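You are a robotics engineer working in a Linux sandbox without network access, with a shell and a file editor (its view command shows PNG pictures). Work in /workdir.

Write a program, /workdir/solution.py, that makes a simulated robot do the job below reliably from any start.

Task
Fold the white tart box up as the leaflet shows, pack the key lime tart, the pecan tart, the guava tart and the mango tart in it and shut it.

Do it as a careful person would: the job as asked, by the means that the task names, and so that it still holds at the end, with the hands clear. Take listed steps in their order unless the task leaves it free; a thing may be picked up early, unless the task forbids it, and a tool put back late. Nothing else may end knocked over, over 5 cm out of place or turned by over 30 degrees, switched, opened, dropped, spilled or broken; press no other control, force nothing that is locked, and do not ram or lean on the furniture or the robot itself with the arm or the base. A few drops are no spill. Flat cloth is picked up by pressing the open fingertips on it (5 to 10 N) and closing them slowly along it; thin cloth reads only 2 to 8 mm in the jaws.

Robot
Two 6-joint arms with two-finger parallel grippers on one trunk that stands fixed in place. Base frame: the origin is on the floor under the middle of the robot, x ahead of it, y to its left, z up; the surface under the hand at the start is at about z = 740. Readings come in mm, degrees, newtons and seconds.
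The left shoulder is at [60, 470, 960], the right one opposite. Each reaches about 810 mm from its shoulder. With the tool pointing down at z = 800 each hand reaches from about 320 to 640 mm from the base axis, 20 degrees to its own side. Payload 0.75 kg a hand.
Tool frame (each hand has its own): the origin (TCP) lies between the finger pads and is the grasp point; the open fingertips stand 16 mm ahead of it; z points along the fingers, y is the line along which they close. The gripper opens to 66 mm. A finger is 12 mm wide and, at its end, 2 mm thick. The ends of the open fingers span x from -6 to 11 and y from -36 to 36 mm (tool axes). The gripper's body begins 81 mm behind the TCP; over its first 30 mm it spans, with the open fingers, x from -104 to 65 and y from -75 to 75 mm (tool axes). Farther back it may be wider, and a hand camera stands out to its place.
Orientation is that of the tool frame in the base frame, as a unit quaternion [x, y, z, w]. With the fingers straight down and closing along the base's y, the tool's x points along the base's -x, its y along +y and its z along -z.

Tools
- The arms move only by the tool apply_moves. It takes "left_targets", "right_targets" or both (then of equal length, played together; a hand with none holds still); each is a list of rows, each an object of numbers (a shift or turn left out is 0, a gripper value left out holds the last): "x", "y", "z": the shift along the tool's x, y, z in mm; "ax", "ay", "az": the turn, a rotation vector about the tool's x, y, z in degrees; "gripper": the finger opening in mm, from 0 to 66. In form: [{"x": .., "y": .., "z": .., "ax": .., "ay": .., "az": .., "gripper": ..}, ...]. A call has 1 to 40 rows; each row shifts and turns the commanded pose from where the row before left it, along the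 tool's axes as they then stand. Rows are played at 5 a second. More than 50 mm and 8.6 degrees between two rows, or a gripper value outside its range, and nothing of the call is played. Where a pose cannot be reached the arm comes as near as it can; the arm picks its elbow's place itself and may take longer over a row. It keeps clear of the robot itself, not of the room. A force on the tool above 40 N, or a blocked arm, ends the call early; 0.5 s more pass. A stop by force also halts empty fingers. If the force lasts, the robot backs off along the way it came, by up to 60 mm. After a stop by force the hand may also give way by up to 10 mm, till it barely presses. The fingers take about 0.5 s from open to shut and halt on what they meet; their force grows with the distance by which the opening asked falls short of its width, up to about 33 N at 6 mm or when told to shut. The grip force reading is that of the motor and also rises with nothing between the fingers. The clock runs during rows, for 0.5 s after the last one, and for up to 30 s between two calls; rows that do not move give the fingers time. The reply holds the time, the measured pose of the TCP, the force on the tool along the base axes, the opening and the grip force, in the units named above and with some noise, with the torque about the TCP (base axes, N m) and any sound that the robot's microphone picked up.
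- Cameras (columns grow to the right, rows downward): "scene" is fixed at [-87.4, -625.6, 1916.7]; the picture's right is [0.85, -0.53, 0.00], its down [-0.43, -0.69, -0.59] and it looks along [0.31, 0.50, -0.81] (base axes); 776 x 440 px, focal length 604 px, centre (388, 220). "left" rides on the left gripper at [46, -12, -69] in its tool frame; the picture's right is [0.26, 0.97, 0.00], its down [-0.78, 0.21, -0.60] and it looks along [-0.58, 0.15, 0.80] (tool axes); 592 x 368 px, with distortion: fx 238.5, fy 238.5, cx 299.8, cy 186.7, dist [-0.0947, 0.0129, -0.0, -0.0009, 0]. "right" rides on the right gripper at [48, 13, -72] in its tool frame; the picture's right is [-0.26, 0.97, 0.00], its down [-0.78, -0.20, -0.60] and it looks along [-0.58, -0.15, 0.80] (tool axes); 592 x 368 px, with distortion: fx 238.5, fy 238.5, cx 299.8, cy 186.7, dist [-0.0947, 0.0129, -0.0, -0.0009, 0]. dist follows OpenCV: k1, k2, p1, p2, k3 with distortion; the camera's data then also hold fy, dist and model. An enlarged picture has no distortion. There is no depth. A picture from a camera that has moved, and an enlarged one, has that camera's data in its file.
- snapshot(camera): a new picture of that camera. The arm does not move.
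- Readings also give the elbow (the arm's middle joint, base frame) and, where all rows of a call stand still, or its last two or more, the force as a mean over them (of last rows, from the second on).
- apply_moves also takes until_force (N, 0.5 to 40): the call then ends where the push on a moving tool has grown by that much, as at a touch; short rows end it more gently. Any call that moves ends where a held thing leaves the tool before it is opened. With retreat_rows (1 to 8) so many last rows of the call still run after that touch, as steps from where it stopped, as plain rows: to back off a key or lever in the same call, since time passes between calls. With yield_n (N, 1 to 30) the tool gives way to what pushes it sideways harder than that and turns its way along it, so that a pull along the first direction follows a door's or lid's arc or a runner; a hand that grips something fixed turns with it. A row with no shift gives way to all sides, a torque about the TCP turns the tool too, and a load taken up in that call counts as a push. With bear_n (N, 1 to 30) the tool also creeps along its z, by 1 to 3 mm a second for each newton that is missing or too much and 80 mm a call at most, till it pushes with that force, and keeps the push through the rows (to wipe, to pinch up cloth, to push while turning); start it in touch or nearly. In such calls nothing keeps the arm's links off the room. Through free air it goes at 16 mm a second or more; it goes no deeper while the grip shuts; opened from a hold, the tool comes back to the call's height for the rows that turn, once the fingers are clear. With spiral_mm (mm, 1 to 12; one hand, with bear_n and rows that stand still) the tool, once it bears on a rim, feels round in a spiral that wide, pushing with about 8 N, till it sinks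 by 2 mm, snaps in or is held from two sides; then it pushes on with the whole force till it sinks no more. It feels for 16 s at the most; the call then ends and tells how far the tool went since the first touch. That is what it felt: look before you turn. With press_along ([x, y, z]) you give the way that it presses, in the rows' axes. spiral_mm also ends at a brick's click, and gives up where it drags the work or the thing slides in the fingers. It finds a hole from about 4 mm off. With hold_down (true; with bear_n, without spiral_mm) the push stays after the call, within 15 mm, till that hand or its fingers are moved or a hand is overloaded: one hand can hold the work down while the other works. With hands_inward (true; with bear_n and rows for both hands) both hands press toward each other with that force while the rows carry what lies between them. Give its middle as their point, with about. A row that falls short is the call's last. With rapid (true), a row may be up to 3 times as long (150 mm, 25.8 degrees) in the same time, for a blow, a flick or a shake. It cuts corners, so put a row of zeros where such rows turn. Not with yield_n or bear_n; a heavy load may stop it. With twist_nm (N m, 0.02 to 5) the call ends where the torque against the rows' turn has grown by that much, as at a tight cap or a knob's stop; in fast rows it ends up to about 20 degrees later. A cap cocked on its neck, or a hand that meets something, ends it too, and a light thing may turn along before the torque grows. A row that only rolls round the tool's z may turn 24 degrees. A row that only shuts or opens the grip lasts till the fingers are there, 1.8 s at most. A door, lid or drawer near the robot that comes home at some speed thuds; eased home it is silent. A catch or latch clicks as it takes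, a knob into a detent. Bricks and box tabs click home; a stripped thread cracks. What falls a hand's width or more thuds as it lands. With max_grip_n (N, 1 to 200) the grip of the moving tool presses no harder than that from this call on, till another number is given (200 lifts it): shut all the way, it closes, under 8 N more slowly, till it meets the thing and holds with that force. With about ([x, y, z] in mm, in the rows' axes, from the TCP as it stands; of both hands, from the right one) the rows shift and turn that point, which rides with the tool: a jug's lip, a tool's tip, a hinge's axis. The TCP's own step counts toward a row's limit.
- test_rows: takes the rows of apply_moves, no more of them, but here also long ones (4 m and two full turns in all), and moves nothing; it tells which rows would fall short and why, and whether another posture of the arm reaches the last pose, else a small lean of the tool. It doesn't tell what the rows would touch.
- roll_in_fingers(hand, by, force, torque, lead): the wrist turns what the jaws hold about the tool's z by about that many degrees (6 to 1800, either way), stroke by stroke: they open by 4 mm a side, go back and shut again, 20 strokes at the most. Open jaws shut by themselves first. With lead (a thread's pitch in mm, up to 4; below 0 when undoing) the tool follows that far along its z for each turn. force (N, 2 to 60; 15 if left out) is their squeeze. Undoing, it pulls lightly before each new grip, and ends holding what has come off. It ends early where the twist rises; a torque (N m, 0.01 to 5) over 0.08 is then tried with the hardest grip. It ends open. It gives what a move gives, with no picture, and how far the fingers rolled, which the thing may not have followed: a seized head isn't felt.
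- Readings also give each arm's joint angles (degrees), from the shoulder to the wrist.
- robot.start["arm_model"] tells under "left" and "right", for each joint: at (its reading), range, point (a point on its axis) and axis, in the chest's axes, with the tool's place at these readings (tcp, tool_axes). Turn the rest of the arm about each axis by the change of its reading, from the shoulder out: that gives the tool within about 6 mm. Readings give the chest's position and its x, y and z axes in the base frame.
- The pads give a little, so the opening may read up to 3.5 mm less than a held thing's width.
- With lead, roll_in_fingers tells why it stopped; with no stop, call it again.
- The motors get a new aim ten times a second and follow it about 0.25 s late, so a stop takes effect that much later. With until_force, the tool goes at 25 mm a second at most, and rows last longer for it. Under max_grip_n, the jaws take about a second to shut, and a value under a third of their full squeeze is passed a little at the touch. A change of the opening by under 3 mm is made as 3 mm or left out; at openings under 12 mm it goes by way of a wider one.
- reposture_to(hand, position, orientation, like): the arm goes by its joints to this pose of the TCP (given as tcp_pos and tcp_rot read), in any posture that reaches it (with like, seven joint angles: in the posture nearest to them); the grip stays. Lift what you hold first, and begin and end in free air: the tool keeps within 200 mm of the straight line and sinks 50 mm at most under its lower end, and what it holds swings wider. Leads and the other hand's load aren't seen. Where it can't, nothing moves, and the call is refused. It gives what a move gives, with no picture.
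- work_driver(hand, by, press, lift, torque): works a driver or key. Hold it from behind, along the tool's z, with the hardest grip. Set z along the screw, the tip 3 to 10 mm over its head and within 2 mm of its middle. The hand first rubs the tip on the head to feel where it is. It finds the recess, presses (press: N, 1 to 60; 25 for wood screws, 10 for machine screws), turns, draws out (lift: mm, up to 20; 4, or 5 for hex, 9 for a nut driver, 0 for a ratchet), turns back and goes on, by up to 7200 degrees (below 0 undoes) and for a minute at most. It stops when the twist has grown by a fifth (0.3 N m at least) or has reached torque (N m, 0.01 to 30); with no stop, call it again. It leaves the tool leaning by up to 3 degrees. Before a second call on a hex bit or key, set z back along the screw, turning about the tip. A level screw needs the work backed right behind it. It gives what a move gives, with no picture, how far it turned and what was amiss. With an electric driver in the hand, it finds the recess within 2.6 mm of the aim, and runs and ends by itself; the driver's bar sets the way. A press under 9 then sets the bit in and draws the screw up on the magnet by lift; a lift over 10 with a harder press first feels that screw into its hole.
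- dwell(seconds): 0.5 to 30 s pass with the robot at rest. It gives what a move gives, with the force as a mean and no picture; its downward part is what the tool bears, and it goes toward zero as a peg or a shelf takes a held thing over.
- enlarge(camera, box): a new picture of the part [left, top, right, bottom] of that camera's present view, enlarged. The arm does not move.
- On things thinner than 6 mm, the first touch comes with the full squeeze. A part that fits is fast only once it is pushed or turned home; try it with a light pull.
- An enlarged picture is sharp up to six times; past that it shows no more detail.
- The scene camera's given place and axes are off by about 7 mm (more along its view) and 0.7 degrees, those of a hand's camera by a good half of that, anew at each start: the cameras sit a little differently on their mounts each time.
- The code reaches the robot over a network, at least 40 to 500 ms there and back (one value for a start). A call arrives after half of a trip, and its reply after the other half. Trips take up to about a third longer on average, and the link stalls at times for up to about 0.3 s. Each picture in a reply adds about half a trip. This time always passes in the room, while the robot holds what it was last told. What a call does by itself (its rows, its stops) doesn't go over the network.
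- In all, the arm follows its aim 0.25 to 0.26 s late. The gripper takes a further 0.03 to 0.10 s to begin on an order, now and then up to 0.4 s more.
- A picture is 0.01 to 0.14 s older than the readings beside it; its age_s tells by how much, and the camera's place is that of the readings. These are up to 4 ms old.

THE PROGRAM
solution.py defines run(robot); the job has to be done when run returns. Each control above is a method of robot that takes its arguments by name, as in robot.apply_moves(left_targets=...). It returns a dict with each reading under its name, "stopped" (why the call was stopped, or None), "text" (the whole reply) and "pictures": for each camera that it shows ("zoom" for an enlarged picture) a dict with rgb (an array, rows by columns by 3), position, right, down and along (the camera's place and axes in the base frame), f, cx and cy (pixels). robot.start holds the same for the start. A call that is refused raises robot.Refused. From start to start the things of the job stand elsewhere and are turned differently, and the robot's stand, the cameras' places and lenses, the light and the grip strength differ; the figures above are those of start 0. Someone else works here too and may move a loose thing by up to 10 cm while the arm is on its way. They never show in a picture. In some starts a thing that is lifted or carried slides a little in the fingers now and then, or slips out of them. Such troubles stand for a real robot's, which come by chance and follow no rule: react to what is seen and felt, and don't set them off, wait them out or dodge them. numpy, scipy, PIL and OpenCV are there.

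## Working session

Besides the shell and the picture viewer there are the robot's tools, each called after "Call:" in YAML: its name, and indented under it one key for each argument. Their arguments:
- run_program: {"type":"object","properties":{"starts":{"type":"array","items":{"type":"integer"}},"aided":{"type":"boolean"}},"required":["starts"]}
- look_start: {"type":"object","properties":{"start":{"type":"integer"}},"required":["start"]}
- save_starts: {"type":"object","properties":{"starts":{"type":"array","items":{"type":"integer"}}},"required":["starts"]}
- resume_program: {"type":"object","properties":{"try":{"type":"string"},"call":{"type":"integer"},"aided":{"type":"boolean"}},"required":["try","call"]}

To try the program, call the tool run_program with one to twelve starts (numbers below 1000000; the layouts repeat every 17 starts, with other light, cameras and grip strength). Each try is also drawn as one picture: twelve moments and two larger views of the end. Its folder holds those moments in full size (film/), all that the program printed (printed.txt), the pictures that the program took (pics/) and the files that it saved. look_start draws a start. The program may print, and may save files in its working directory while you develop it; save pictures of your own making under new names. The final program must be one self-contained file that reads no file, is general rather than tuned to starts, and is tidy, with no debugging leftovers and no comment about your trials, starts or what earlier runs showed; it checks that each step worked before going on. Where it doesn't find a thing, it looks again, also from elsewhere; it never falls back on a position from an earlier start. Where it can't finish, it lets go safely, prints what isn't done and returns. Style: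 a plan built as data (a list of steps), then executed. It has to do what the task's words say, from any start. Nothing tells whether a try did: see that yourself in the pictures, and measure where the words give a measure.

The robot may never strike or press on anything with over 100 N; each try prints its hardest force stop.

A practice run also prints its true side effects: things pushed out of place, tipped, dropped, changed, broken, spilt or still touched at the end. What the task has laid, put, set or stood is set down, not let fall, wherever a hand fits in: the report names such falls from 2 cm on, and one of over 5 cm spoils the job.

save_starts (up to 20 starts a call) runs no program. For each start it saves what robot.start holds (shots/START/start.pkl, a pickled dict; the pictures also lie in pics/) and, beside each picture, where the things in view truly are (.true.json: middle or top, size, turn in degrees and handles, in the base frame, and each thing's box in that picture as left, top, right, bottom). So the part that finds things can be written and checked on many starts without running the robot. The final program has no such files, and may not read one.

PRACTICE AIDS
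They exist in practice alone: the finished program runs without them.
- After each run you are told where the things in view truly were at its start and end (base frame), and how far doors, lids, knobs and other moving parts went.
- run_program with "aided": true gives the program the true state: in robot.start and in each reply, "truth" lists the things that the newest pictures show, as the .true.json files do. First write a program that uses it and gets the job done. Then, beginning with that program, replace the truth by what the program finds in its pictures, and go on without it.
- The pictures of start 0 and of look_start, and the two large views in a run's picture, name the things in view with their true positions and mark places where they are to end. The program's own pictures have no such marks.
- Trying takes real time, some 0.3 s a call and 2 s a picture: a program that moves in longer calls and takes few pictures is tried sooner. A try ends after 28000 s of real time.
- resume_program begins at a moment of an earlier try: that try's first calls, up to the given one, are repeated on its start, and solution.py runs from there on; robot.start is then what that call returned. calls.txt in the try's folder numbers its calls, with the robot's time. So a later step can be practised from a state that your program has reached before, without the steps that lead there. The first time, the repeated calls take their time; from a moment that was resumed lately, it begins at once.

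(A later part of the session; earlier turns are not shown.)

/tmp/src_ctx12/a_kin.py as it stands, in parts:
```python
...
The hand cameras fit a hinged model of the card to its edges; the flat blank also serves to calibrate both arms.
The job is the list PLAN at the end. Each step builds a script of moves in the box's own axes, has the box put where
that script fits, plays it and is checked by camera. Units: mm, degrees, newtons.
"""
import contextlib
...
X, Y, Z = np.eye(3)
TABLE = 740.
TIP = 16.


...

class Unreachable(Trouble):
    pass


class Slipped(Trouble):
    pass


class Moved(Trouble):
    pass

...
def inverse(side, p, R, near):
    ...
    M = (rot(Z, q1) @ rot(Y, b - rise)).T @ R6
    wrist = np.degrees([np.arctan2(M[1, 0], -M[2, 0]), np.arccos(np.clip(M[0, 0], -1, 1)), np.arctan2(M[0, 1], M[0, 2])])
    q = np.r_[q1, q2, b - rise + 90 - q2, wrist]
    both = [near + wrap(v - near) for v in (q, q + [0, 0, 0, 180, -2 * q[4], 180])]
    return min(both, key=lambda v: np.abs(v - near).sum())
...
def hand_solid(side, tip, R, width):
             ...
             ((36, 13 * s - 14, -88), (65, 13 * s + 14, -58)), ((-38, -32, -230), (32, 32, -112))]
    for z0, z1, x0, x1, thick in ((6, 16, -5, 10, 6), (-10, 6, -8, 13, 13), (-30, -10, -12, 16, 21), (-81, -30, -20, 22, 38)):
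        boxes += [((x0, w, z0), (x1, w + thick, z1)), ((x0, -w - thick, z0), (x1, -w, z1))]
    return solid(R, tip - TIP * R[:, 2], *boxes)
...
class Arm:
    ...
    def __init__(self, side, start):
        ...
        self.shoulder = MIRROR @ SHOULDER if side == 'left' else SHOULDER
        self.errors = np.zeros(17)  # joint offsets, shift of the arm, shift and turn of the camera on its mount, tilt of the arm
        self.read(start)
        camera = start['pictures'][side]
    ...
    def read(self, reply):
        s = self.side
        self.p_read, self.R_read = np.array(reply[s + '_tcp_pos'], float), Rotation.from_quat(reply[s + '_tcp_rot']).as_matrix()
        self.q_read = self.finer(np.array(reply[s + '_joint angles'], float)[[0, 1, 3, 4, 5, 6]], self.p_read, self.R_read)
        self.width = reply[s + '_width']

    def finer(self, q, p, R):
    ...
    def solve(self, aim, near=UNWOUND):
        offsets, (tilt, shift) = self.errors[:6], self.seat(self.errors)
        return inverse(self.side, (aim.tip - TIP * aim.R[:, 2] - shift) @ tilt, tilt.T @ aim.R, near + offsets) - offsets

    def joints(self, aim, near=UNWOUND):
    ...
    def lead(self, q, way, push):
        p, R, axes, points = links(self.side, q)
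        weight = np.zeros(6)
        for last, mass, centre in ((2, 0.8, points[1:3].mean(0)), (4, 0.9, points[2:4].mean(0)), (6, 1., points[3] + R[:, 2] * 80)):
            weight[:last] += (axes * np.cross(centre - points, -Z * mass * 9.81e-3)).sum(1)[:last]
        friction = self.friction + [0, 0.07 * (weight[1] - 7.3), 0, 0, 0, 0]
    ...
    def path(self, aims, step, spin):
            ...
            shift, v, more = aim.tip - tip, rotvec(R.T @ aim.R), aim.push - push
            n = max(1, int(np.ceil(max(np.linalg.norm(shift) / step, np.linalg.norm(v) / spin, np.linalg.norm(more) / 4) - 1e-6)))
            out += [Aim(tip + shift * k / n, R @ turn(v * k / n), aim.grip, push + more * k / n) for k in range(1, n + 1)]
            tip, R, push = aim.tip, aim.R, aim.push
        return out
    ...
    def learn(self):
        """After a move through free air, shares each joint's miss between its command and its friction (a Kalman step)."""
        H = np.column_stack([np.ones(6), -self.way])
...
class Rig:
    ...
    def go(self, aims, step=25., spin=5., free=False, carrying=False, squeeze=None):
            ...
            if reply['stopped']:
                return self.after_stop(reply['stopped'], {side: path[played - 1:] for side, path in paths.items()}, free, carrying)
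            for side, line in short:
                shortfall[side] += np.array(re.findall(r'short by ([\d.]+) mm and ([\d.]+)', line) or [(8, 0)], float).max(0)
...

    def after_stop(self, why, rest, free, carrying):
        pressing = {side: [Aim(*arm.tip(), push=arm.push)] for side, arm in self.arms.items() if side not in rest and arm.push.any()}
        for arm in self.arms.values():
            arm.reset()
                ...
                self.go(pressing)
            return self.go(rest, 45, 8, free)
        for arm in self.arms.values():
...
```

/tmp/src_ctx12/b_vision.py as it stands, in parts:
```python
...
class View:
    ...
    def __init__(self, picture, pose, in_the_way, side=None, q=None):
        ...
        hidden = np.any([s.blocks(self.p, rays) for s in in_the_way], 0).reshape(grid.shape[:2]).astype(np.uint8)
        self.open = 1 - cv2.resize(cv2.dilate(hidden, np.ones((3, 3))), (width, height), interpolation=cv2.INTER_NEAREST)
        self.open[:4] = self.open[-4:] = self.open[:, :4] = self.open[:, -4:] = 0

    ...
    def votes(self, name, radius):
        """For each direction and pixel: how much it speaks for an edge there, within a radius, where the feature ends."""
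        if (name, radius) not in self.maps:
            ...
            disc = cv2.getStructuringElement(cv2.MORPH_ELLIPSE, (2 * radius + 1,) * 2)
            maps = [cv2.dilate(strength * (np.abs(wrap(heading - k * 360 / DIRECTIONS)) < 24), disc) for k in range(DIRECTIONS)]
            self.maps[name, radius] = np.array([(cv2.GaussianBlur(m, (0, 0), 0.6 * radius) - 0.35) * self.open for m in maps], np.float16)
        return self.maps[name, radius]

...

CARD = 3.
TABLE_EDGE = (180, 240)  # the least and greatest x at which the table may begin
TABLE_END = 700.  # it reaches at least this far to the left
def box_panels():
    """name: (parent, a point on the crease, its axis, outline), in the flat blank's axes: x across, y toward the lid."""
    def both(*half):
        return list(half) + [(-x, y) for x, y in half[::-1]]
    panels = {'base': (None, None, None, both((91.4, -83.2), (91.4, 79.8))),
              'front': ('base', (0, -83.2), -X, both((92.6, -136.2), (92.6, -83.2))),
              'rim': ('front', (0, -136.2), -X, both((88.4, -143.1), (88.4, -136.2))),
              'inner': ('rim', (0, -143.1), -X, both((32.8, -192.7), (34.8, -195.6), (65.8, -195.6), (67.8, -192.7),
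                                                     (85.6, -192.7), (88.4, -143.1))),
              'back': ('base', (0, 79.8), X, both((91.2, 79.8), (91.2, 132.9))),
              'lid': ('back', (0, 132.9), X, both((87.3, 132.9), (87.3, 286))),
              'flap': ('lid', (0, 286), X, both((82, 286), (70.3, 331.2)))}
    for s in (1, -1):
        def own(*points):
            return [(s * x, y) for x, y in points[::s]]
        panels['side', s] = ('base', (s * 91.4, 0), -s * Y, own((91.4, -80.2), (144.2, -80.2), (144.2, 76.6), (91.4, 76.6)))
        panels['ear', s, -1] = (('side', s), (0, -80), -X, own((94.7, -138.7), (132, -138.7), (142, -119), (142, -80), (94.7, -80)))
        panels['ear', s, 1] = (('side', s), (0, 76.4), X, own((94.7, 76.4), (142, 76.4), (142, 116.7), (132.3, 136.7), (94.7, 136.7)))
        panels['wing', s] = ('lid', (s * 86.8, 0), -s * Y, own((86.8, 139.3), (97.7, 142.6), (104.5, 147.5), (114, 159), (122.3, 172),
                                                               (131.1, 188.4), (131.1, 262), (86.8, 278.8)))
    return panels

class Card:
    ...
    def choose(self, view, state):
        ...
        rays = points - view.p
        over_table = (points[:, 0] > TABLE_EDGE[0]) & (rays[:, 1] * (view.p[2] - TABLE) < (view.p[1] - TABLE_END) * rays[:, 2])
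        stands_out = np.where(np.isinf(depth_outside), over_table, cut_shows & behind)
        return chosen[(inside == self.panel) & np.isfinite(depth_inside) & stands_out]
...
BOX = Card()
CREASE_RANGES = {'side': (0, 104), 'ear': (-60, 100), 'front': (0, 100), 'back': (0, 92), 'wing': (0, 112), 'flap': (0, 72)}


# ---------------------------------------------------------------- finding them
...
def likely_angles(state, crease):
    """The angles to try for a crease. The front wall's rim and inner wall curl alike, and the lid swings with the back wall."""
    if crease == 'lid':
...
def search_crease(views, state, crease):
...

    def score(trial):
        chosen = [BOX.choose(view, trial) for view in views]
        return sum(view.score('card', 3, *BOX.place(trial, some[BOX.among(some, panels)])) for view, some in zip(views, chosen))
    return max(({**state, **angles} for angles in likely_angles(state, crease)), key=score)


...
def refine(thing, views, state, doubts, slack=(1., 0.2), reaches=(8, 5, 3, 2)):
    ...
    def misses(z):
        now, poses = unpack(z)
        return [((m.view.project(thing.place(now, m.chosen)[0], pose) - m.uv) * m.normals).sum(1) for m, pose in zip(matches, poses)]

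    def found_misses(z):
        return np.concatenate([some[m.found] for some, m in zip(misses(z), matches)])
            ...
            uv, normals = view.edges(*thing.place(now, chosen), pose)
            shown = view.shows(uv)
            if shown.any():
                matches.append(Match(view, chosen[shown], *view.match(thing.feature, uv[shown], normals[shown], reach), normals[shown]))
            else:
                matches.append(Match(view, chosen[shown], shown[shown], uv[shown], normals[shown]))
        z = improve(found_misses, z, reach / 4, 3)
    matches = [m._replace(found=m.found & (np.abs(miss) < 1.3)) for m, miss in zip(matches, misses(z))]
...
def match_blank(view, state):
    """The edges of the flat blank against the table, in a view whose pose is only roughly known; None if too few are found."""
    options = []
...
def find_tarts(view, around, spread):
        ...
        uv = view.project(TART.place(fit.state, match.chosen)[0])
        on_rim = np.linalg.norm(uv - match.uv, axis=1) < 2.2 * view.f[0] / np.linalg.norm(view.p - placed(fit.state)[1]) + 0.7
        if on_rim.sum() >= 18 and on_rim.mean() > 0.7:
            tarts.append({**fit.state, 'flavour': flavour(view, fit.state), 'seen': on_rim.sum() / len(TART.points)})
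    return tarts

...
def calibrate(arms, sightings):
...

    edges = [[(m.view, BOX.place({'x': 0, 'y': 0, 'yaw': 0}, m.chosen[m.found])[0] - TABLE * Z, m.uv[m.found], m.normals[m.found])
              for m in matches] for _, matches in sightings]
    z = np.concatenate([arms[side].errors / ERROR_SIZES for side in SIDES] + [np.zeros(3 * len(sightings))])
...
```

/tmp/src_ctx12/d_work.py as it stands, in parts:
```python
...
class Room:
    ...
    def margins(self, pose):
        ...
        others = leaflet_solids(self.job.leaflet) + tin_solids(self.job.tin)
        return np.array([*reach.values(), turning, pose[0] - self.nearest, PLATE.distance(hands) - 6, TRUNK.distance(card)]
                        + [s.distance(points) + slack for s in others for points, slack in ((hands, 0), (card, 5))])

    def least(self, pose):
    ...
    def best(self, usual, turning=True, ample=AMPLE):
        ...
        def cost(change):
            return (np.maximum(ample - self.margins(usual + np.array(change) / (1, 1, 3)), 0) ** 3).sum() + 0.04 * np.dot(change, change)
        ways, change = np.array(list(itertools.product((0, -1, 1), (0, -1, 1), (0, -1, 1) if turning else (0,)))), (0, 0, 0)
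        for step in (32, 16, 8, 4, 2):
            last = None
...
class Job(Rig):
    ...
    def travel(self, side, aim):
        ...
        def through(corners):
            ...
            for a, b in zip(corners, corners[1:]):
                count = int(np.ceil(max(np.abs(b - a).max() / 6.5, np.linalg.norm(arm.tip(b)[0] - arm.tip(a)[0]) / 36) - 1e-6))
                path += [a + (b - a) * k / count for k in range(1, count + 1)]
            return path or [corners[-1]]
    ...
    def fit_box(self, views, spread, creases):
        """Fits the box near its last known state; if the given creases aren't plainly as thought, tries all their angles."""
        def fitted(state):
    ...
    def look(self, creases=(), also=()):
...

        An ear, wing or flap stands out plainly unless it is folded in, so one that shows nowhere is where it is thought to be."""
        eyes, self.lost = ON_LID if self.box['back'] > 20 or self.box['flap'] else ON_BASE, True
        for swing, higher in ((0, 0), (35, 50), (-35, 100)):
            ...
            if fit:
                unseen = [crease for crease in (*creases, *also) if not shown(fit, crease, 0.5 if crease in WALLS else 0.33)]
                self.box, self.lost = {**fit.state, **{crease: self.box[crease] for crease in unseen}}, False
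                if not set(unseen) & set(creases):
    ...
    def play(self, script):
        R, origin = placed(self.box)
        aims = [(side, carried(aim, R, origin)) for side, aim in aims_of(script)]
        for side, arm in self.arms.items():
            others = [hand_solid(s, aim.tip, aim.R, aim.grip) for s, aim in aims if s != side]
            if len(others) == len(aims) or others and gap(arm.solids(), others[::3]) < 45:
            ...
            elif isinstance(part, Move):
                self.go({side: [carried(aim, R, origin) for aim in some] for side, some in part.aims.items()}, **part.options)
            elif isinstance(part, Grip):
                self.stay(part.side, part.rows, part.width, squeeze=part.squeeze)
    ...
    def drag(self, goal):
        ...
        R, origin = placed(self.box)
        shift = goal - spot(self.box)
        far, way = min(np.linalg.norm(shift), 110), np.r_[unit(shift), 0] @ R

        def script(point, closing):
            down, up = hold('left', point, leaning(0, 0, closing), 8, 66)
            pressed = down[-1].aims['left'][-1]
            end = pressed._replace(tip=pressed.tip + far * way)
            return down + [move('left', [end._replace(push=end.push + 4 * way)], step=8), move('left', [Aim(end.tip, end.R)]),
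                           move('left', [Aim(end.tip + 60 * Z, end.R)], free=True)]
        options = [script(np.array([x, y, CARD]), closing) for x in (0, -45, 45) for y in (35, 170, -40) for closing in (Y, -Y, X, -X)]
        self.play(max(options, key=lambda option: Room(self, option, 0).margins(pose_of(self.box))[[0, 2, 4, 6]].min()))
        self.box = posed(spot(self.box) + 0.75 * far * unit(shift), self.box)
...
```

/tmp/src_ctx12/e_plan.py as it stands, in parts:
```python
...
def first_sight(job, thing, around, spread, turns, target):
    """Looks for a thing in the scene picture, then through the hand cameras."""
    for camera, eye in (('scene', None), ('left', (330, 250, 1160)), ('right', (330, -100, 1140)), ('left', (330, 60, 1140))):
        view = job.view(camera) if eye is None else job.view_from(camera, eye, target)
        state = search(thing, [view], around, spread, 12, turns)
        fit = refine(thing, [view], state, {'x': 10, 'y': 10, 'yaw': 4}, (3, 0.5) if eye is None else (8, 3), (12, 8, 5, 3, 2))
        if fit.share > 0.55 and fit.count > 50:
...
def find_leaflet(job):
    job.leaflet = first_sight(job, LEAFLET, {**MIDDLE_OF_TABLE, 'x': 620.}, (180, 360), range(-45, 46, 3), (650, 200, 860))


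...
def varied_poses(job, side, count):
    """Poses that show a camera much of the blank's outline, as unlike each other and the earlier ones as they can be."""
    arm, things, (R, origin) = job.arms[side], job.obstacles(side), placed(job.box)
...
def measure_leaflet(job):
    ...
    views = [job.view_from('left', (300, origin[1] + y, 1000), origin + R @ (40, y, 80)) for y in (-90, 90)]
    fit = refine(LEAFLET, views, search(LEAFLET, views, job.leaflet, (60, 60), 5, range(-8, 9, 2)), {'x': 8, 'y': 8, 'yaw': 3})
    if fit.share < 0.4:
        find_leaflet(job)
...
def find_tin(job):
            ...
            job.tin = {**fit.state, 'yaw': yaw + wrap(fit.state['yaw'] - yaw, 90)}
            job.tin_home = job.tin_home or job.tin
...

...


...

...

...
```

```bash
cd /workdir; cat > /tmp/ed.py <<'E'
import sys; sys.path.insert(0,'/tmp')
from sub import sub
sub('src/a_kin.py',
('''The job is the list PLAN at the end. Each step builds a script of moves in the box's own axes, has the box put where
that script fits, plays it and is checked by camera. Units: mm, degrees, newtons.
''','''The job is three lists of steps at the end: SURVEY, plan() and TIDYING. A folding step builds a script of moves in the
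box's own axes, has the box put where that script fits, plays it and is checked by camera; what fails is tried again.
Units: mm, degrees, newtons.
'''),
('TABLE = 740.\nTIP = 16.\n','TABLE = 740.\nTIP = 16.  # from the TCP to the fingertips\n'),
('class Unreachable(Trouble):\n    pass','class Unreachable(Trouble):\n    """An arm can\'t get there."""'),
('class Slipped(Trouble):\n    pass','class Slipped(Trouble):\n    """A thing has left the fingers."""'),
('class Moved(Trouble):\n    pass','class Moved(Trouble):\n    """A thing is not where it was last seen."""'),
('''    wrist = np.degrees([np.arctan2(M[1, 0], -M[2, 0]), np.arccos(np.clip(M[0, 0], -1, 1)), np.arctan2(M[0, 1], M[0, 2])])
    q = np.r_[q1, q2, b - rise + 90 - q2, wrist]
''','''    wrist = np.arctan2(M[1, 0], -M[2, 0]), np.arccos(np.clip(M[0, 0], -1, 1)), np.arctan2(M[0, 1], M[0, 2])
    q = np.r_[q1, q2, b - rise + 90 - q2, np.degrees(wrist)]
'''),
('''    for z0, z1, x0, x1, thick in ((6, 16, -5, 10, 6), (-10, 6, -8, 13, 13), (-30, -10, -12, 16, 21), (-81, -30, -20, 22, 38)):
''','''    finger = ((6, 16, -5, 10, 6), (-10, 6, -8, 13, 13), (-30, -10, -12, 16, 21), (-81, -30, -20, 22, 38))
    for z0, z1, x0, x1, thick in finger:
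'''),
('''        self.errors = np.zeros(17)  # joint offsets, shift of the arm, shift and turn of the camera on its mount, tilt of the arm
''','''        self.errors = np.zeros(17)  # joint offsets, the arm's shift, its camera's shift and turn, the arm's tilt
'''),
('''        s = self.side
        self.p_read, self.R_read = np.array(reply[s + '_tcp_pos'], float), Rotation.from_quat(reply[s + '_tcp_rot']).as_matrix()
        self.q_read = self.finer(np.array(reply[s + '_joint angles'], float)[[0, 1, 3, 4, 5, 6]], self.p_read, self.R_read)
        self.width = reply[s + '_width']
''','''        angles = np.array(reply[self.side + '_joint angles'], float)[[0, 1, 3, 4, 5, 6]]
        self.p_read = np.array(reply[self.side + '_tcp_pos'], float)
        self.R_read = Rotation.from_quat(reply[self.side + '_tcp_rot']).as_matrix()
        self.q_read = self.finer(angles, self.p_read, self.R_read)
        self.width = reply[self.side + '_width']
'''),
('''        return inverse(self.side, (aim.tip - TIP * aim.R[:, 2] - shift) @ tilt, tilt.T @ aim.R, near + offsets) - offsets
''','''        p = (aim.tip - TIP * aim.R[:, 2] - shift) @ tilt
        return inverse(self.side, p, tilt.T @ aim.R, near + offsets) - offsets
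'''),
('''        weight = np.zeros(6)
        for last, mass, centre in ((2, 0.8, points[1:3].mean(0)), (4, 0.9, points[2:4].mean(0)), (6, 1., points[3] + R[:, 2] * 80)):
''','''        weight, centres = np.zeros(6), (points[1:3].mean(0), points[2:4].mean(0), points[3] + R[:, 2] * 80)
        for last, mass, centre in zip((2, 4, 6), (0.8, 0.9, 1.), centres):
'''),
('''            n = max(1, int(np.ceil(max(np.linalg.norm(shift) / step, np.linalg.norm(v) / spin, np.linalg.norm(more) / 4) - 1e-6)))
            out += [Aim(tip + shift * k / n, R @ turn(v * k / n), aim.grip, push + more * k / n) for k in range(1, n + 1)]
''','''            count = max(1, int(np.ceil(max(np.linalg.norm([shift / step, v / spin, more / 4], axis=1)) - 1e-6)))
            shares = np.arange(1, count + 1) / count
            out += [Aim(tip + shift * k, R @ turn(v * k), aim.grip, push + more * k) for k in shares]
'''),
('''"""After a move through free air, shares each joint's miss between its command and its friction (a Kalman step)."""''',
 '''"""After a move through free air, a Kalman step shares each joint's miss between command and friction."""'''),
('''                return self.after_stop(reply['stopped'], {side: path[played - 1:] for side, path in paths.items()}, free, carrying)
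''','''                unplayed = {side: path[played - 1:] for side, path in paths.items()}
                return self.after_stop(reply['stopped'], unplayed, free, carrying)
'''),
('''                shortfall[side] += np.array(re.findall(r'short by ([\\d.]+) mm and ([\\d.]+)', line) or [(8, 0)], float).max(0)
''','''                misses = re.findall(r'short by ([\\d.]+) mm and ([\\d.]+)', line) or [(8, 0)]
                shortfall[side] += np.array(misses, float).max(0)
'''),
('''    def after_stop(self, why, rest, free, carrying):
        pressing = {side: [Aim(*arm.tip(), push=arm.push)] for side, arm in self.arms.items() if side not in rest and arm.push.any()}
''','''    def after_stop(self, why, unplayed, free, carrying):
        """Goes on with the rest of a move if the fingers merely let go of the card; any other stop is trouble."""
        pressing = {side: [Aim(*arm.tip(), push=arm.push)] for side, arm in self.arms.items()
                    if side not in unplayed and arm.push.any()}
'''),
('return self.go(rest, 45, 8, free)','return self.go(unplayed, 45, 8, free)'),
)
sub('src/b_vision.py',
('''        self.open = 1 - cv2.resize(cv2.dilate(hidden, np.ones((3, 3))), (width, height), interpolation=cv2.INTER_NEAREST)
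''','''        hidden = cv2.dilate(hidden, np.ones((3, 3)))
        self.open = 1 - cv2.resize(hidden, (width, height), interpolation=cv2.INTER_NEAREST)
'''),
('"""For each direction and pixel: how much it speaks for an edge there, within a radius, where the feature ends."""',
 '"""For each direction and pixel: how much speaks for an edge within a radius, where the feature ends."""'),
('''            maps = [cv2.dilate(strength * (np.abs(wrap(heading - k * 360 / DIRECTIONS)) < 24), disc) for k in range(DIRECTIONS)]
            self.maps[name, radius] = np.array([(cv2.GaussianBlur(m, (0, 0), 0.6 * radius) - 0.35) * self.open for m in maps], np.float16)
''','''            edges = (strength * (np.abs(wrap(heading - k * 360 / DIRECTIONS)) < 24) for k in range(DIRECTIONS))
            spread = (cv2.GaussianBlur(cv2.dilate(some, disc), (0, 0), 0.6 * radius) for some in edges)
            self.maps[name, radius] = np.array([(some - 0.35) * self.open for some in spread], np.float16)
'''),
('''CARD = 3.
''','''CARD = 3.  # its thickness
SIDE_X, WING_X, FRONT_Y, BACK_Y = 91.4, 86.8, -83.2, 79.8  # creases, from the middle of the base
WALL, LID = 53.1, 153.1  # from crease to crease
'''),
('''    """name: (parent, a point on the crease, its axis, outline), in the flat blank's axes: x across, y toward the lid."""
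    def both(*half):
        return list(half) + [(-x, y) for x, y in half[::-1]]
    panels = {'base': (None, None, None, both((91.4, -83.2), (91.4, 79.8))),
              'front': ('base', (0, -83.2), -X, both((92.6, -136.2), (92.6, -83.2))),
              'rim': ('front', (0, -136.2), -X, both((88.4, -143.1), (88.4, -136.2))),
              'inner': ('rim', (0, -143.1), -X, both((32.8, -192.7), (34.8, -195.6), (65.8, -195.6), (67.8, -192.7),
                                                     (85.6, -192.7), (88.4, -143.1))),
              'back': ('base', (0, 79.8), X, both((91.2, 79.8), (91.2, 132.9))),
              'lid': ('back', (0, 132.9), X, both((87.3, 132.9), (87.3, 286))),
              'flap': ('lid', (0, 286), X, both((82, 286), (70.3, 331.2)))}
''','''    """name: (parent, a point on the crease, its axis, outline), in the blank's axes: x across, y toward the lid."""
    def whole(*half):
        return list(half) + [(-x, y) for x, y in half[::-1]]
    panels = {'base': (None, None, None, whole((SIDE_X, FRONT_Y), (SIDE_X, BACK_Y))),
              'front': ('base', (0, FRONT_Y), -X, whole((92.6, -136.2), (92.6, FRONT_Y))),
              'rim': ('front', (0, -136.2), -X, whole((88.4, -143.1), (88.4, -136.2))),
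              'inner': ('rim', (0, -143.1), -X, whole((32.8, -192.7), (34.8, -195.6), (65.8, -195.6), (67.8, -192.7),
                                                      (85.6, -192.7), (88.4, -143.1))),
              'back': ('base', (0, BACK_Y), X, whole((91.2, BACK_Y), (91.2, 132.9))),
              'lid': ('back', (0, 132.9), X, whole((87.3, 132.9), (87.3, 286))),
              'flap': ('lid', (0, 286), X, whole((82, 286), (70.3, 331.2)))}
'''),
('''        panels['side', s] = ('base', (s * 91.4, 0), -s * Y, own((91.4, -80.2), (144.2, -80.2), (144.2, 76.6), (91.4, 76.6)))
        panels['ear', s, -1] = (('side', s), (0, -80), -X, own((94.7, -138.7), (132, -138.7), (142, -119), (142, -80), (94.7, -80)))
        panels['ear', s, 1] = (('side', s), (0, 76.4), X, own((94.7, 76.4), (142, 76.4), (142, 116.7), (132.3, 136.7), (94.7, 136.7)))
        panels['wing', s] = ('lid', (s * 86.8, 0), -s * Y, own((86.8, 139.3), (97.7, 142.6), (104.5, 147.5), (114, 159), (122.3, 172),
                                                               (131.1, 188.4), (131.1, 262), (86.8, 278.8)))
''','''        panels['side', s] = ('base', (s * SIDE_X, 0), -s * Y,
                             own((SIDE_X, -80.2), (144.2, -80.2), (144.2, 76.6), (SIDE_X, 76.6)))
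        panels['ear', s, -1] = (('side', s), (0, -80), -X,
                                own((94.7, -138.7), (132, -138.7), (142, -119), (142, -80), (94.7, -80)))
        panels['ear', s, 1] = (('side', s), (0, 76.4), X,
                               own((94.7, 76.4), (142, 76.4), (142, 116.7), (132.3, 136.7), (94.7, 136.7)))
        panels['wing', s] = ('lid', (s * WING_X, 0), -s * Y,
                             own((WING_X, 139.3), (97.7, 142.6), (104.5, 147.5), (114, 159), (122.3, 172),
                                 (131.1, 188.4), (131.1, 262), (WING_X, 278.8)))
'''),
('''        over_table = (points[:, 0] > TABLE_EDGE[0]) & (rays[:, 1] * (view.p[2] - TABLE) < (view.p[1] - TABLE_END) * rays[:, 2])
''','''        before_end = rays[:, 1] * (view.p[2] - TABLE) < (view.p[1] - TABLE_END) * rays[:, 2]
        over_table = before_end & (points[:, 0] > TABLE_EDGE[0])
'''),
('''CREASE_RANGES = {'side': (0, 104), 'ear': (-60, 100), 'front': (0, 100), 'back': (0, 92), 'wing': (0, 112), 'flap': (0, 72)}
''','''CREASE_RANGES = {'side': (0, 104), 'ear': (-60, 100), 'front': (0, 100),
                 'back': (0, 92), 'wing': (0, 112), 'flap': (0, 72)}
'''),
('''"""The angles to try for a crease. The front wall's rim and inner wall curl alike, and the lid swings with the back wall."""''',
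 '''"""The angles to try for a crease. Rim and inner wall curl alike, and the lid swings with the back wall."""'''),
('''    def score(trial):
        chosen = [BOX.choose(view, trial) for view in views]
        return sum(view.score('card', 3, *BOX.place(trial, some[BOX.among(some, panels)])) for view, some in zip(views, chosen))
    return max(({**state, **angles} for angles in likely_angles(state, crease)), key=score)
''','''    def score(view, option):
        chosen = BOX.choose(view, option)
        return view.score('card', 3, *BOX.place(option, chosen[BOX.among(chosen, panels)]))
    options = ({**state, **angles} for angles in likely_angles(state, crease))
    return max(options, key=lambda option: sum(score(view, option) for view in views))
'''),
('''        return [((m.view.project(thing.place(now, m.chosen)[0], pose) - m.uv) * m.normals).sum(1) for m, pose in zip(matches, poses)]
''','''        return [((m.view.project(thing.place(now, m.chosen)[0], pose) - m.uv) * m.normals).sum(1)
                for m, pose in zip(matches, poses)]
'''),
('''            shown = view.shows(uv)
            if shown.any():
                matches.append(Match(view, chosen[shown], *view.match(thing.feature, uv[shown], normals[shown], reach), normals[shown]))
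            else:
                matches.append(Match(view, chosen[shown], shown[shown], uv[shown], normals[shown]))
''','''            chosen, uv, normals = (some[view.shows(uv)] for some in (chosen, uv, normals))
            found, uv = view.match(thing.feature, uv, normals, reach) if len(uv) else (np.zeros(0, bool), uv)
            matches.append(Match(view, chosen, found, uv, normals))
'''),
('''"""The edges of the flat blank against the table, in a view whose pose is only roughly known; None if too few are found."""''',
 '''"""The flat blank's edges against the table, in a view whose pose is only roughly known; None if too few show."""'''),
('''        on_rim = np.linalg.norm(uv - match.uv, axis=1) < 2.2 * view.f[0] / np.linalg.norm(view.p - placed(fit.state)[1]) + 0.7
        if on_rim.sum() >= 18 and on_rim.mean() > 0.7:
            tarts.append({**fit.state, 'flavour': flavour(view, fit.state), 'seen': on_rim.sum() / len(TART.points)})
''','''        scale = view.f[0] / np.linalg.norm(view.p - placed(fit.state)[1])
        on_rim = np.linalg.norm(uv - match.uv, axis=1) < 2.2 * scale + 0.7
        if on_rim.sum() >= 18 and on_rim.mean() > 0.7:
            tarts.append({**fit.state, 'flavour': flavour(view, fit.state)})
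'''),
('''    edges = [[(m.view, BOX.place({'x': 0, 'y': 0, 'yaw': 0}, m.chosen[m.found])[0] - TABLE * Z, m.uv[m.found], m.normals[m.found])
''','''    flat = {'x': 0, 'y': 0, 'yaw': 0}
    edges = [[(m.view, BOX.place(flat, m.chosen[m.found])[0] - TABLE * Z, m.uv[m.found], m.normals[m.found])
'''),
)
sub('src/d_work.py',
('''        return np.array([*reach.values(), turning, pose[0] - self.nearest, PLATE.distance(hands) - 6, TRUNK.distance(card)]
                        + [s.distance(points) + slack for s in others for points, slack in ((hands, 0), (card, 5))])
''','''        own = [*reach.values(), turning, pose[0] - self.nearest, PLATE.distance(hands) - 6, TRUNK.distance(card)]
        return np.array(own + [s.distance(points) + slack for s in others for points, slack in ((hands, 0), (card, 5))])
'''),
('''            return (np.maximum(ample - self.margins(usual + np.array(change) / (1, 1, 3)), 0) ** 3).sum() + 0.04 * np.dot(change, change)
        ways, change = np.array(list(itertools.product((0, -1, 1), (0, -1, 1), (0, -1, 1) if turning else (0,)))), (0, 0, 0)
''','''            lack = np.maximum(ample - self.margins(usual + np.array(change) / (1, 1, 3)), 0)
            return (lack ** 3).sum() + 0.04 * np.dot(change, change)
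        ways = np.array(list(itertools.product((0, -1, 1), (0, -1, 1), (0, -1, 1) if turning else (0,))))
        change = (0, 0, 0)
'''),
('''                count = int(np.ceil(max(np.abs(b - a).max() / 6.5, np.linalg.norm(arm.tip(b)[0] - arm.tip(a)[0]) / 36) - 1e-6))
''','''                far = np.linalg.norm(arm.tip(b)[0] - arm.tip(a)[0])
                count = int(np.ceil(max(np.abs(b - a).max() / 6.5, far / 36) - 1e-6))
'''),
('''"""Fits the box near its last known state; if the given creases aren't plainly as thought, tries all their angles."""''',
 '''"""Fits the box near its last known state; if some creases aren't plainly as thought, tries all their angles."""'''),
('''        An ear, wing or flap stands out plainly unless it is folded in, so one that shows nowhere is where it is thought to be."""
''','''        An ear, wing or flap stands out plainly unless it is folded in, so one that shows nowhere is taken to be so."""
'''),
('''                unseen = [crease for crease in (*creases, *also) if not shown(fit, crease, 0.5 if crease in WALLS else 0.33)]
''','''                unseen = [name for name in (*creases, *also) if not shown(fit, name, 0.5 if name in WALLS else 0.33)]
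'''),
('''                self.go({side: [carried(aim, R, origin) for aim in some] for side, some in part.aims.items()}, **part.options)
''','''                aims = {side: [carried(aim, R, origin) for aim in some] for side, some in part.aims.items()}
                self.go(aims, **part.options)
'''),
('''        R, origin = placed(self.box)
        shift = goal - spot(self.box)
        far, way = min(np.linalg.norm(shift), 110), np.r_[unit(shift), 0] @ R
''','''        shift = goal - spot(self.box)
        far, way = min(np.linalg.norm(shift), 110), np.r_[unit(shift), 0] @ placed(self.box)[0]
'''),
('''            down, up = hold('left', point, leaning(0, 0, closing), 8, 66)
''','''            down = hold('left', point, leaning(0, 0, closing), 8, 66)[0]
'''),
('''            return down + [move('left', [end._replace(push=end.push + 4 * way)], step=8), move('left', [Aim(end.tip, end.R)]),
                           move('left', [Aim(end.tip + 60 * Z, end.R)], free=True)]
        options = [script(np.array([x, y, CARD]), closing) for x in (0, -45, 45) for y in (35, 170, -40) for closing in (Y, -Y, X, -X)]
''','''            return [*down,
                    move('left', [end._replace(push=end.push + 4 * way)], step=8),
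                    move('left', [Aim(end.tip, end.R)]),
                    move('left', [Aim(end.tip + 60 * Z, end.R)], free=True)]
        options = [script(np.array([x, y, CARD]), closing)
                   for x in (0, -45, 45) for y in (35, 170, -40) for closing in (Y, -Y, X, -X)]
'''),
)
sub('src/e_plan.py',
('''    for camera, eye in (('scene', None), ('left', (330, 250, 1160)), ('right', (330, -100, 1140)), ('left', (330, 60, 1140))):
        view = job.view(camera) if eye is None else job.view_from(camera, eye, target)
''','''    eyes = (('scene', None), ('left', (330, 250, 1160)), ('right', (330, -100, 1140)), ('left', (330, 60, 1140)))
    for camera, eye in eyes:
        view, slack = (job.view_from(camera, eye, target), (8, 3)) if eye else (job.view(camera), (3, 0.5))
'''),
("(3, 0.5) if eye is None else (8, 3), (12, 8, 5, 3, 2))","slack, (12, 8, 5, 3, 2))"),
('''    job.leaflet = first_sight(job, LEAFLET, {**MIDDLE_OF_TABLE, 'x': 620.}, (180, 360), range(-45, 46, 3), (650, 200, 860))
''','''    far_half = {**MIDDLE_OF_TABLE, 'x': 620.}
    job.leaflet = first_sight(job, LEAFLET, far_half, (180, 360), range(-45, 46, 3), (650, 200, 860))
'''),
('''"""Poses that show a camera much of the blank's outline, as unlike each other and the earlier ones as they can be."""''',
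 '''"""Poses that show a camera much of the blank's outline, as unlike each other and those before as can be."""'''),
('''    fit = refine(LEAFLET, views, search(LEAFLET, views, job.leaflet, (60, 60), 5, range(-8, 9, 2)), {'x': 8, 'y': 8, 'yaw': 3})
''','''    rough = search(LEAFLET, views, job.leaflet, (60, 60), 5, range(-8, 9, 2))
    fit = refine(LEAFLET, views, rough, {'x': 8, 'y': 8, 'yaw': 3})
'''),
('''            job.tin_home = job.tin_home or job.tin
            return
''','''            return
'''),
('''    arm = job.arms['right']
    for _ in range(3):
        R, origin = placed(job.tin)
''','''    for _ in range(3):
        R = placed(job.tin)[0]
'''),
('''            return carried(touch(84 * out + height * Z, leaning(0, 0, closing), grip=26, push=-push * Z), *placed(state))
''','''            aim = touch(84 * out + height * Z, leaning(0, 0, closing), grip=26, push=-push * Z)
            return carried(aim, *placed(state))
'''),
('''            job.settle('right', at(fit.state, 28))
''','''            job.tin_home = job.tin_home or fit.state
            job.settle('right', at(fit.state, 28))
'''),
('''        far = next(far for far in itertools.count(0, 10) if gap(BOX.solids(posed(spot(job.box) + far * ahead, job.box)), tin_solids(home)) > 12)
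''','''        far = 0
        while gap(BOX.solids(posed(spot(job.box) + far * ahead, job.box)), tin_solids(home)) <= 12:
            far += 10
'''),
('''    """The tart of a flavour, and those round it. All four go in, so if none seems to have that flavour, another will do."""
''','''    """The tart of a flavour, and those round it. All go in, so if none seems to have that flavour, another will do."""
'''),
('''        found += [(tart, [other for other in tarts if other is not tart]) for tart in tarts if not lies_at(job, tart, filled)]
''','''        found += [(tart, [other for other in tarts if other is not tart])
                  for tart in tarts if not lies_at(job, tart, filled)]
'''),
('''"""Closes the fingers gently on a tart, after two closer looks on the way down. Returns it, and the hold by its height."""''',
 '''"""Closes the fingers gently on a tart, after two more looks on the way. Returns it, and its hold by height."""'''),
('''    return [tart_grip(before, 30), tart_grip(before, 66), tart_grip(point, 66), tart_grip(point, 28), tart_grip(point, 0)]


def packing(box):
''','''    return [tart_grip(before, height) for height in (30, 66)] + [tart_grip(point, height) for height in (66, 28, 0)]


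def packing():
'''),
("job.position(packing, PACKING)","job.position(lambda box: packing(), PACKING)"),
('''    return fold('fold an ear in', lambda box: fold_ear(box, s, end), EARS, {('ear', s, end): (78, 88, 108)}, loose=[('ear', s, end)])
''','''    ear = ('ear', s, end)
    return fold('fold an ear in', lambda box: fold_ear(box, s, end), EARS, {ear: (78, 88, 108)}, loose=[ear])


def wing_step(name, build, s, angles):
    return fold(name, lambda box: build(box, s), PACKING, {('wing', s): angles})


def tart_step(k):
    return Step(f'pack the {FLAVOURS[k]} tart', lambda job: pack(job, k), lambda job: packed(job, k))
'''),
('''        job.position(click_tabs, PACKING)
        job.play(click_tabs(job.box))
''','''        job.position(lambda box: click_tabs(), PACKING)
        job.play(click_tabs())
'''),
('''"""far: the side of the blank that lies away from the robot. If that is its left, the blank has to be turned round."""''',
 '''"""far: the side of the blank that lies away from the robot. If that is its left, the blank is turned round."""'''),
("fold('raise the front wall', raise_front, FRONT,","fold('raise the front wall', lambda box: raise_front(), FRONT,"),
('''        fold('press the front wall home', lambda box: press_rim(-78, (8, 14, 18)), PACKING, {'front': square}, lambda box: {'rim': 90, 'inner': 90}),
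        fold('raise the back wall', raise_back, PACKING, {'back': (30, 41, 70), 'lid': (-5, 8, 30)}),
        *[fold('fold a wing in', functools.partial(twist_wing, s=s), PACKING, {('wing', s): (42, 60, 110)}) for s in (1, -1)],
        *[fold('crease a wing', functools.partial(crease_wing, s=s), PACKING, {('wing', s): (86, 94, 125)}) for s in (1, -1)],
''','''        fold('press the front wall home', lambda box: press_rim(), PACKING, {'front': square},
             lambda box: {'rim': 90, 'inner': 90}),
        fold('raise the back wall', lambda box: raise_back(), PACKING, {'back': (30, 41, 70), 'lid': (-5, 8, 30)}),
        *[wing_step('fold a wing in', twist_wing, s, (42, 60, 110)) for s in (1, -1)],
        *[wing_step('crease a wing', crease_wing, s, (86, 94, 125)) for s in (1, -1)],
'''),
('''        *[Step(f'pack the {name} tart', functools.partial(pack, k=k), functools.partial(packed, k=k)) for k, name in enumerate(FLAVOURS)],
''','''        *[tart_step(k) for k in range(len(FLAVOURS))],
'''),
('''        except Trouble as trouble:
            print(f'{step.name}: {trouble}')
            job.let_go()
    return False
''','''        except (Trouble, ValueError) as trouble:  # ValueError: a fit or a choice had nothing to work on
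            print(f'{step.name}: {trouble}')
            job.let_go()
    return False
'''),
)
sub('dev/wrap.py',("{t['flavour']} {t['seen']:.2f} {near(t)}","{t['flavour']} {near(t)}"),
("except Trouble as e: log('RAISED', e); raise","except (Trouble, ValueError) as e: log('RAISED', repr(e)); traceback.print_exc(file=D.log) if isinstance(e, ValueError) else 0; raise"))
E
python3 /tmp/ed.py; awk 'length>120 {print FILENAME":"FNR": "$0}' src/*.py
cat > /tmp/cmp.py <<'E'
import glob,numpy as np
def ns(d):
    g={}; exec(''.join(open(f).read() for f in sorted(glob.glob(d+'/*.py'))),g); return g
A,B=ns('/tmp/src_ctx12'),ns('/workdir/src')
def flat(x):
    if isinstance(x,dict): return [v for k in sorted(x) for v in [k]+flat(x[k])]
    if isinstance(x,(list,tuple)): return [type(x).__name__ if hasattr(x,'_fields') else '']+[v for y in x for v in flat(y)]
    if isinstance(x,np.ndarray): return [round(float(v),6)+0. for v in x.ravel()]
    if isinstance(x,(int,float,np.floating)): return [round(float(x),6)+0.]
    return [x]
rng=np.random.default_rng(0)
for t in range(8):
    box={n:float(rng.uniform(0,90)) for n in A['BOX'].names[1:]}; box.update(x=300,y=100,yaw=[0,180][t%2])
    if t<2: box.update(rim=0,inner=0)
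    if t>5: box.update(back=88,lid=80)
    cases=[('raise_side',(box,s),) for s in (1,-1)]+[('fold_ear',(box,s,e)) for s in (1,-1) for e in (1,-1)]+[(n,(box,)) for n in ('roll_front','bend_flap','shut_lid')]+[(n,(box,s)) for n in ('twist_wing','crease_wing') for s in (1,-1)]+[('grasp_side',(box,1,-1)),('push_box',(30,)),('lay_tart',((3,4),))]
    for n,a in cases:
        if flat(A[n](*a))!=flat(B[n](*a)): print('DIFF',n,t)
    for n in ('raise_front','click_tabs','raise_back','packing'):
        if flat(A[n](box))!=flat(B[n]()): print('DIFF',n)
    if flat(A['press_rim'](-78,(8,14,18)))!=flat(B['press_rim']()): print('DIFF rim')
print(np.allclose(A['BOX'].points,B['BOX'].points))
E
python3 /tmp/cmp.py
```

```text
True
```

```bash
cd /workdir; timeout 500 python3 dev/mock.py 0 8 2>&1 | tail -6; dev/mk.sh "CFG.update()"; rm -rf runs/0[0-6]*/view*.pkl
```

```text
0 ok 1060 s sim 20 s cpu 55d55cccc {'turn': (8, 'raise the front wall'), 'fixed': (14, 'crease a wing'), 'arms': (14, 'raise a side')}
8 ok 1093 s sim 20 s cpu 55d55cccc {'turn': (9, 'raise the front wall'), 'fixed': (13, 'turn the lid to the left'), 'arms': (15, 'fold an ear in')}
built
```

Call:
run_program:
  starts: [200,201,202,203,204,205,206,207,208,209,210,212]
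  aided: true

```text
start 200: the program ran to its end; ended at 1157 s after 545 calls; force stops 1, the hardest at 40 N; side effects: none; picture: runs/077_start200/film.png
truly, at the start (base frame, mm): white tart box middle [410.0, 72.0, 741.0], turned -7.0 degrees; key lime tart middle [544.0, -239.0, 754.0], turned 113.0 degrees; white tart box inside top [410.0, 74.0, 743.0], turned -7.0 degrees; pecan tart middle [511.0, -164.0, 754.0], turned 138.0 degrees; guava tart middle [469.0, -272.0, 754.0], turned 163.0 degrees; mango tart middle [436.0, -196.0, 754.0], turned -172.0 degrees; white tart box left side middle [292.0, 87.0, 741.0], turned to 0.0 degrees (shut 90.0, open 0.0); white tart box front wall middle [396.0, -35.0, 741.0], turned to -0.0 degrees (shut 90.0, open 0.0); white tart box left front ear middle [279.0, -20.0, 741.0], turned to -0.0 degrees (shut 90.0, open 0.0); white tart box wall top middle [392.0, -65.0, 741.0], turned to -0.0 degrees (shut 90.0, open 0.0); white tart box back wall middle [423.0, 180.0, 741.0], turned to -0.0 degrees (shut 90.0, open 0.0); white tart box left back ear middle [306.0, 194.0, 741.0], turned to 0.0 degrees (shut 90.0, open 0.0); white tart box inner wall middle [389.0, -94.0, 741.0], turned to -0.0 degrees (shut 90.0, open 0.0); white tart box right side middle [527.0, 57.0, 741.0], turned to 0.0 degrees (shut 90.0, open 0.0); white tart box right front ear middle [513.0, -49.0, 741.0], turned to -0.0 degrees (shut 90.0, open 0.0); white tart box right back ear middle [540.0, 164.0, 741.0], turned to 0.0 degrees (shut 90.0, open 0.0)
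truly, at the end (base frame, mm): white tart box inside top [351.0, 12.0, 743.0], turned -8.0 degrees; small baking tin middle [490.0, -218.0, 744.0], turned 113.0 degrees; white tart box wall top middle [340.0, -67.0, 794.0], turned to 93.7 degrees (shut 90.0, open 0.0); white tart box back wall middle [363.0, 92.0, 768.0], turned to 87.6 degrees (shut 90.0, open 0.0); white tart box front wall middle [339.0, -71.0, 768.0], turned to 89.5 degrees (shut 90.0, open 0.0); white tart box lid flap middle [341.0, -59.0, 774.0], turned to 87.8 degrees (shut 90.0, open 0.0); white tart box inner wall middle [340.0, -64.0, 768.0], turned to 85.5 degrees (shut 90.0, open 0.0)
truly, parts that move: white tart box left side turns from 90 (shut) to 0 (open) degrees: 0 at the start, 0 to 159.1 on the way, 90.4 at the end; white tart box front wall turns from 90 (shut) to 0 (open) degrees: -0 at the start, -0.7 to 90.5 on the way, 89.5 at the end; white tart box left front ear turns from 90 (shut) to 0 (open) degrees: -0 at the start, -72.3 to 153.2 on the way, 89.6 at the end; white tart box wall top turns from 90 (shut) to 0 (open) degrees: -0 at the start, -0.1 to 97.9 on the way, 93.7 at the end; white tart box back wall turns from 90 (shut) to 0 (open) degrees: -0 at the start, -1.1 to 90.5 on the way, 87.6 at the end; white tart box left back ear turns from 90 (shut) to 0 (open) degrees: 0 at the start, -72.3 to 153 on the way, 89.5 at the end; white tart box inner wall turns from 90 (shut) to 0 (open) degrees: -0 at the start, -0 to 111.1 on the way, 85.5 at the end; white tart box right side turns from 90 (shut) to 0 (open) degrees: 0 at the start, 0 to 159.9 on the way, 90 at the end
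raise a side: stopped in row 3 (right hand): the force on the tool passed its limit at 40 N (the readings are from after the stop); the commanded pose is now the measured one
ended at step 31, call 545, 1157s, real 1409s, cpu 102s, 247 MB

start 201: the program ran to its end; ended at 1390 s after 616 calls; force stops 0; side effects: none; picture: runs/077_start201/film.png
truly, at the start (base frame, mm): white tart box middle [502.0, 264.0, 741.0], turned 3.0 degrees; key lime tart middle [340.0, 20.0, 754.0], turned -111.0 degrees; white tart box inside top [502.0, 266.0, 743.0], turned 3.0 degrees; pecan tart middle [310.0, -57.0, 754.0], turned -86.0 degrees; guava tart middle [416.0, -10.0, 754.0], turned -61.0 degrees; mango tart middle [387.0, -86.0, 754.0], turned -36.0 degrees; white tart box left side middle [384.0, 257.0, 741.0], turned to 0.0 degrees (shut 90.0, open 0.0); white tart box left back ear middle [378.0, 365.0, 741.0], turned to 0.0 degrees (shut 90.0, open 0.0); small baking tin middle [363.0, -33.0, 744.0], turned -111.0 degrees; white tart box left front ear middle [391.0, 150.0, 741.0], turned to -0.0 degrees (shut 90.0, open 0.0); white tart box back wall middle [496.0, 372.0, 741.0], turned to -0.0 degrees (shut 90.0, open 0.0); white tart box left lid wing middle [383.0, 472.0, 741.0], turned to 0.0 degrees (shut 90.0, open 0.0); white tart box front wall middle [509.0, 156.0, 741.0], turned to -0.0 degrees (shut 90.0, open 0.0); white tart box lid middle [490.0, 475.0, 741.0], turned to 0.0 degrees (shut 90.0, open 0.0); white tart box wall top middle [510.0, 126.0, 741.0], turned to -0.0 degrees (shut 90.0, open 0.0); white tart box inner wall middle [512.0, 97.0, 741.0], turned to -0.0 degrees (shut 90.0, open 0.0)
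truly, at the end (base frame, mm): white tart box back wall middle [391.0, 253.0, 768.0], turned to 87.6 degrees (shut 90.0, open 0.0); white tart box lid middle [379.0, 178.0, 795.0], turned to 92.2 degrees (shut 90.0, open 0.0); white tart box left lid wing middle [295.0, 188.0, 774.0], turned to 95.9 degrees (shut 90.0, open 0.0); white tart box left side middle [287.0, 185.0, 768.0], turned to 89.9 degrees (shut 90.0, open 0.0); white tart box right side middle [468.0, 157.0, 768.0], turned to 89.9 degrees (shut 90.0, open 0.0); white tart box wall top middle [365.0, 93.0, 794.0], turned to 93.9 degrees (shut 90.0, open 0.0); white tart box inner wall middle [366.0, 97.0, 768.0], turned to 85.3 degrees (shut 90.0, open 0.0); white tart box front wall middle [365.0, 90.0, 768.0], turned to 89.5 degrees (shut 90.0, open 0.0)
truly, parts that move: white tart box left side turns from 90 (shut) to 0 (open) degrees: 0 at the start, 0 to 159.3 on the way, 89.9 at the end; white tart box left back ear turns from 90 (shut) to 0 (open) degrees: 0 at the start, -72.9 to 153.6 on the way, 89.5 at the end; white tart box left front ear turns from 90 (shut) to 0 (open) degrees: -0 at the start, -72.9 to 152.9 on the way, 89.6 at the end; white tart box back wall turns from 90 (shut) to 0 (open) degrees: -0 at the start, -0.4 to 90.5 on the way, 87.6 at the end; white tart box left lid wing turns from 90 (shut) to 0 (open) degrees: 0 at the start, -0.2 to 161.9 on the way, 95.9 at the end; white tart box front wall turns from 90 (shut) to 0 (open) degrees: -0 at the start, -0.5 to 90.5 on the way, 89.5 at the end; white tart box lid turns from 90 (shut) to 0 (open) degrees: 0 at the start, -2.6 to 92.2 on the way, 92.2 at the end; white tart box wall top turns from 90 (shut) to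 0 (open) degrees: -0 at the start, -0.1 to 97.9 on the way, 93.9 at the end
ended at step 31, call 616, 1390s, real 1610s, cpu 115s, 247 MB

start 202: the program ran to its end; ended at 1281 s after 615 calls; force stops 0; side effects: none; picture: runs/077_start202/film.png
truly, at the start (base frame, mm): white tart box middle [333.0, 292.0, 741.0], turned -155.0 degrees; key lime tart middle [408.0, -203.0, 754.0], turned 126.0 degrees; white tart box inside top [333.0, 290.0, 743.0], turned -155.0 degrees; pecan tart middle [360.0, -136.0, 754.0], turned 151.0 degrees; guava tart middle [342.0, -251.0, 754.0], turned 176.0 degrees; mango tart middle [294.0, -184.0, 754.0], turned -159.0 degrees; white tart box right lid wing middle [325.0, 52.0, 741.0], turned to 0.0 degrees (shut 90.0, open 0.0); white tart box lid middle [421.0, 100.0, 741.0], turned to 0.0 degrees (shut 90.0, open 0.0); white tart box right back ear middle [270.0, 145.0, 741.0], turned to 0.0 degrees (shut 90.0, open 0.0); white tart box back wall middle [378.0, 194.0, 741.0], turned to -0.0 degrees (shut 90.0, open 0.0); white tart box lid flap middle [462.0, 11.0, 741.0], turned to 0.0 degrees (shut 90.0, open 0.0); small baking tin middle [351.0, -193.0, 744.0], turned 126.0 degrees; white tart box left lid wing middle [520.0, 142.0, 741.0], turned to 0.0 degrees (shut 90.0, open 0.0); white tart box right side middle [225.0, 243.0, 741.0], turned to 0.0 degrees (shut 90.0, open 0.0); white tart box left back ear middle [485.0, 244.0, 741.0], turned to 0.0 degrees (shut 90.0, open 0.0); white tart box left side middle [440.0, 341.0, 741.0], turned to 0.0 degrees (shut 90.0, open 0.0)
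truly, at the end (base frame, mm): white tart box inside top [350.0, 33.0, 743.0], turned -10.0 degrees; small baking tin middle [352.0, -194.0, 744.0], turned 126.0 degrees; tart box leaflet middle [631.0, 405.0, 873.0], turned -73.0 degrees; white tart box back wall middle [363.0, 113.0, 768.0], turned to 87.6 degrees (shut 90.0, open 0.0); white tart box wall top middle [337.0, -46.0, 794.0], turned to 94.0 degrees (shut 90.0, open 0.0); white tart box lid middle [351.0, 38.0, 795.0], turned to 92.0 degrees (shut 90.0, open 0.0); white tart box left lid wing middle [265.0, 49.0, 775.0], turned to 90.3 degrees (shut 90.0, open 0.0); white tart box front wall middle [336.0, -49.0, 768.0], turned to 89.5 degrees (shut 90.0, open 0.0); white tart box lid flap middle [338.0, -38.0, 773.0], turned to 87.6 degrees (shut 90.0, open 0.0); white tart box inner wall middle [337.0, -42.0, 768.0], turned to 85.2 degrees (shut 90.0, open 0.0); white tart box left side middle [260.0, 46.0, 768.0], turned to 90.0 degrees (shut 90.0, open 0.0)
truly, parts that move: white tart box right lid wing turns from 90 (shut) to 0 (open) degrees: 0 at the start, -0.3 to 162.7 on the way, 95.5 at the end; white tart box lid turns from 90 (shut) to 0 (open) degrees: 0 at the start, -3.6 to 92 on the way, 92 at the end; white tart box right back ear turns from 90 (shut) to 0 (open) degrees: 0 at the start, -70.2 to 153.7 on the way, 89.5 at the end; white tart box back wall turns from 90 (shut) to 0 (open) degrees: -0 at the start, -1.2 to 90.5 on the way, 87.6 at the end; white tart box lid flap turns from 90 (shut) to 0 (open) degrees: 0 at the start, -18.2 to 96 on the way, 87.6 at the end; white tart box left lid wing turns from 90 (shut) to 0 (open) degrees: 0 at the start, 0 to 172 on the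 way, 90.3 at the end; white tart box right side turns from 90 (shut) to 0 (open) degrees: 0 at the start, 0 to 160 on the way, 90 at the end; white tart box left back ear turns from 90 (shut) to 0 (open) degrees: 0 at the start, -71.8 to 152.6 on the way, 89.5 at the end
ended at step 31, call 615, 1281s, real 1537s, cpu 113s, 268 MB

start 203: the program ran to its end; ended at 1227 s after 569 calls; force stops 0; side effects: none; picture: runs/077_start203/film.png
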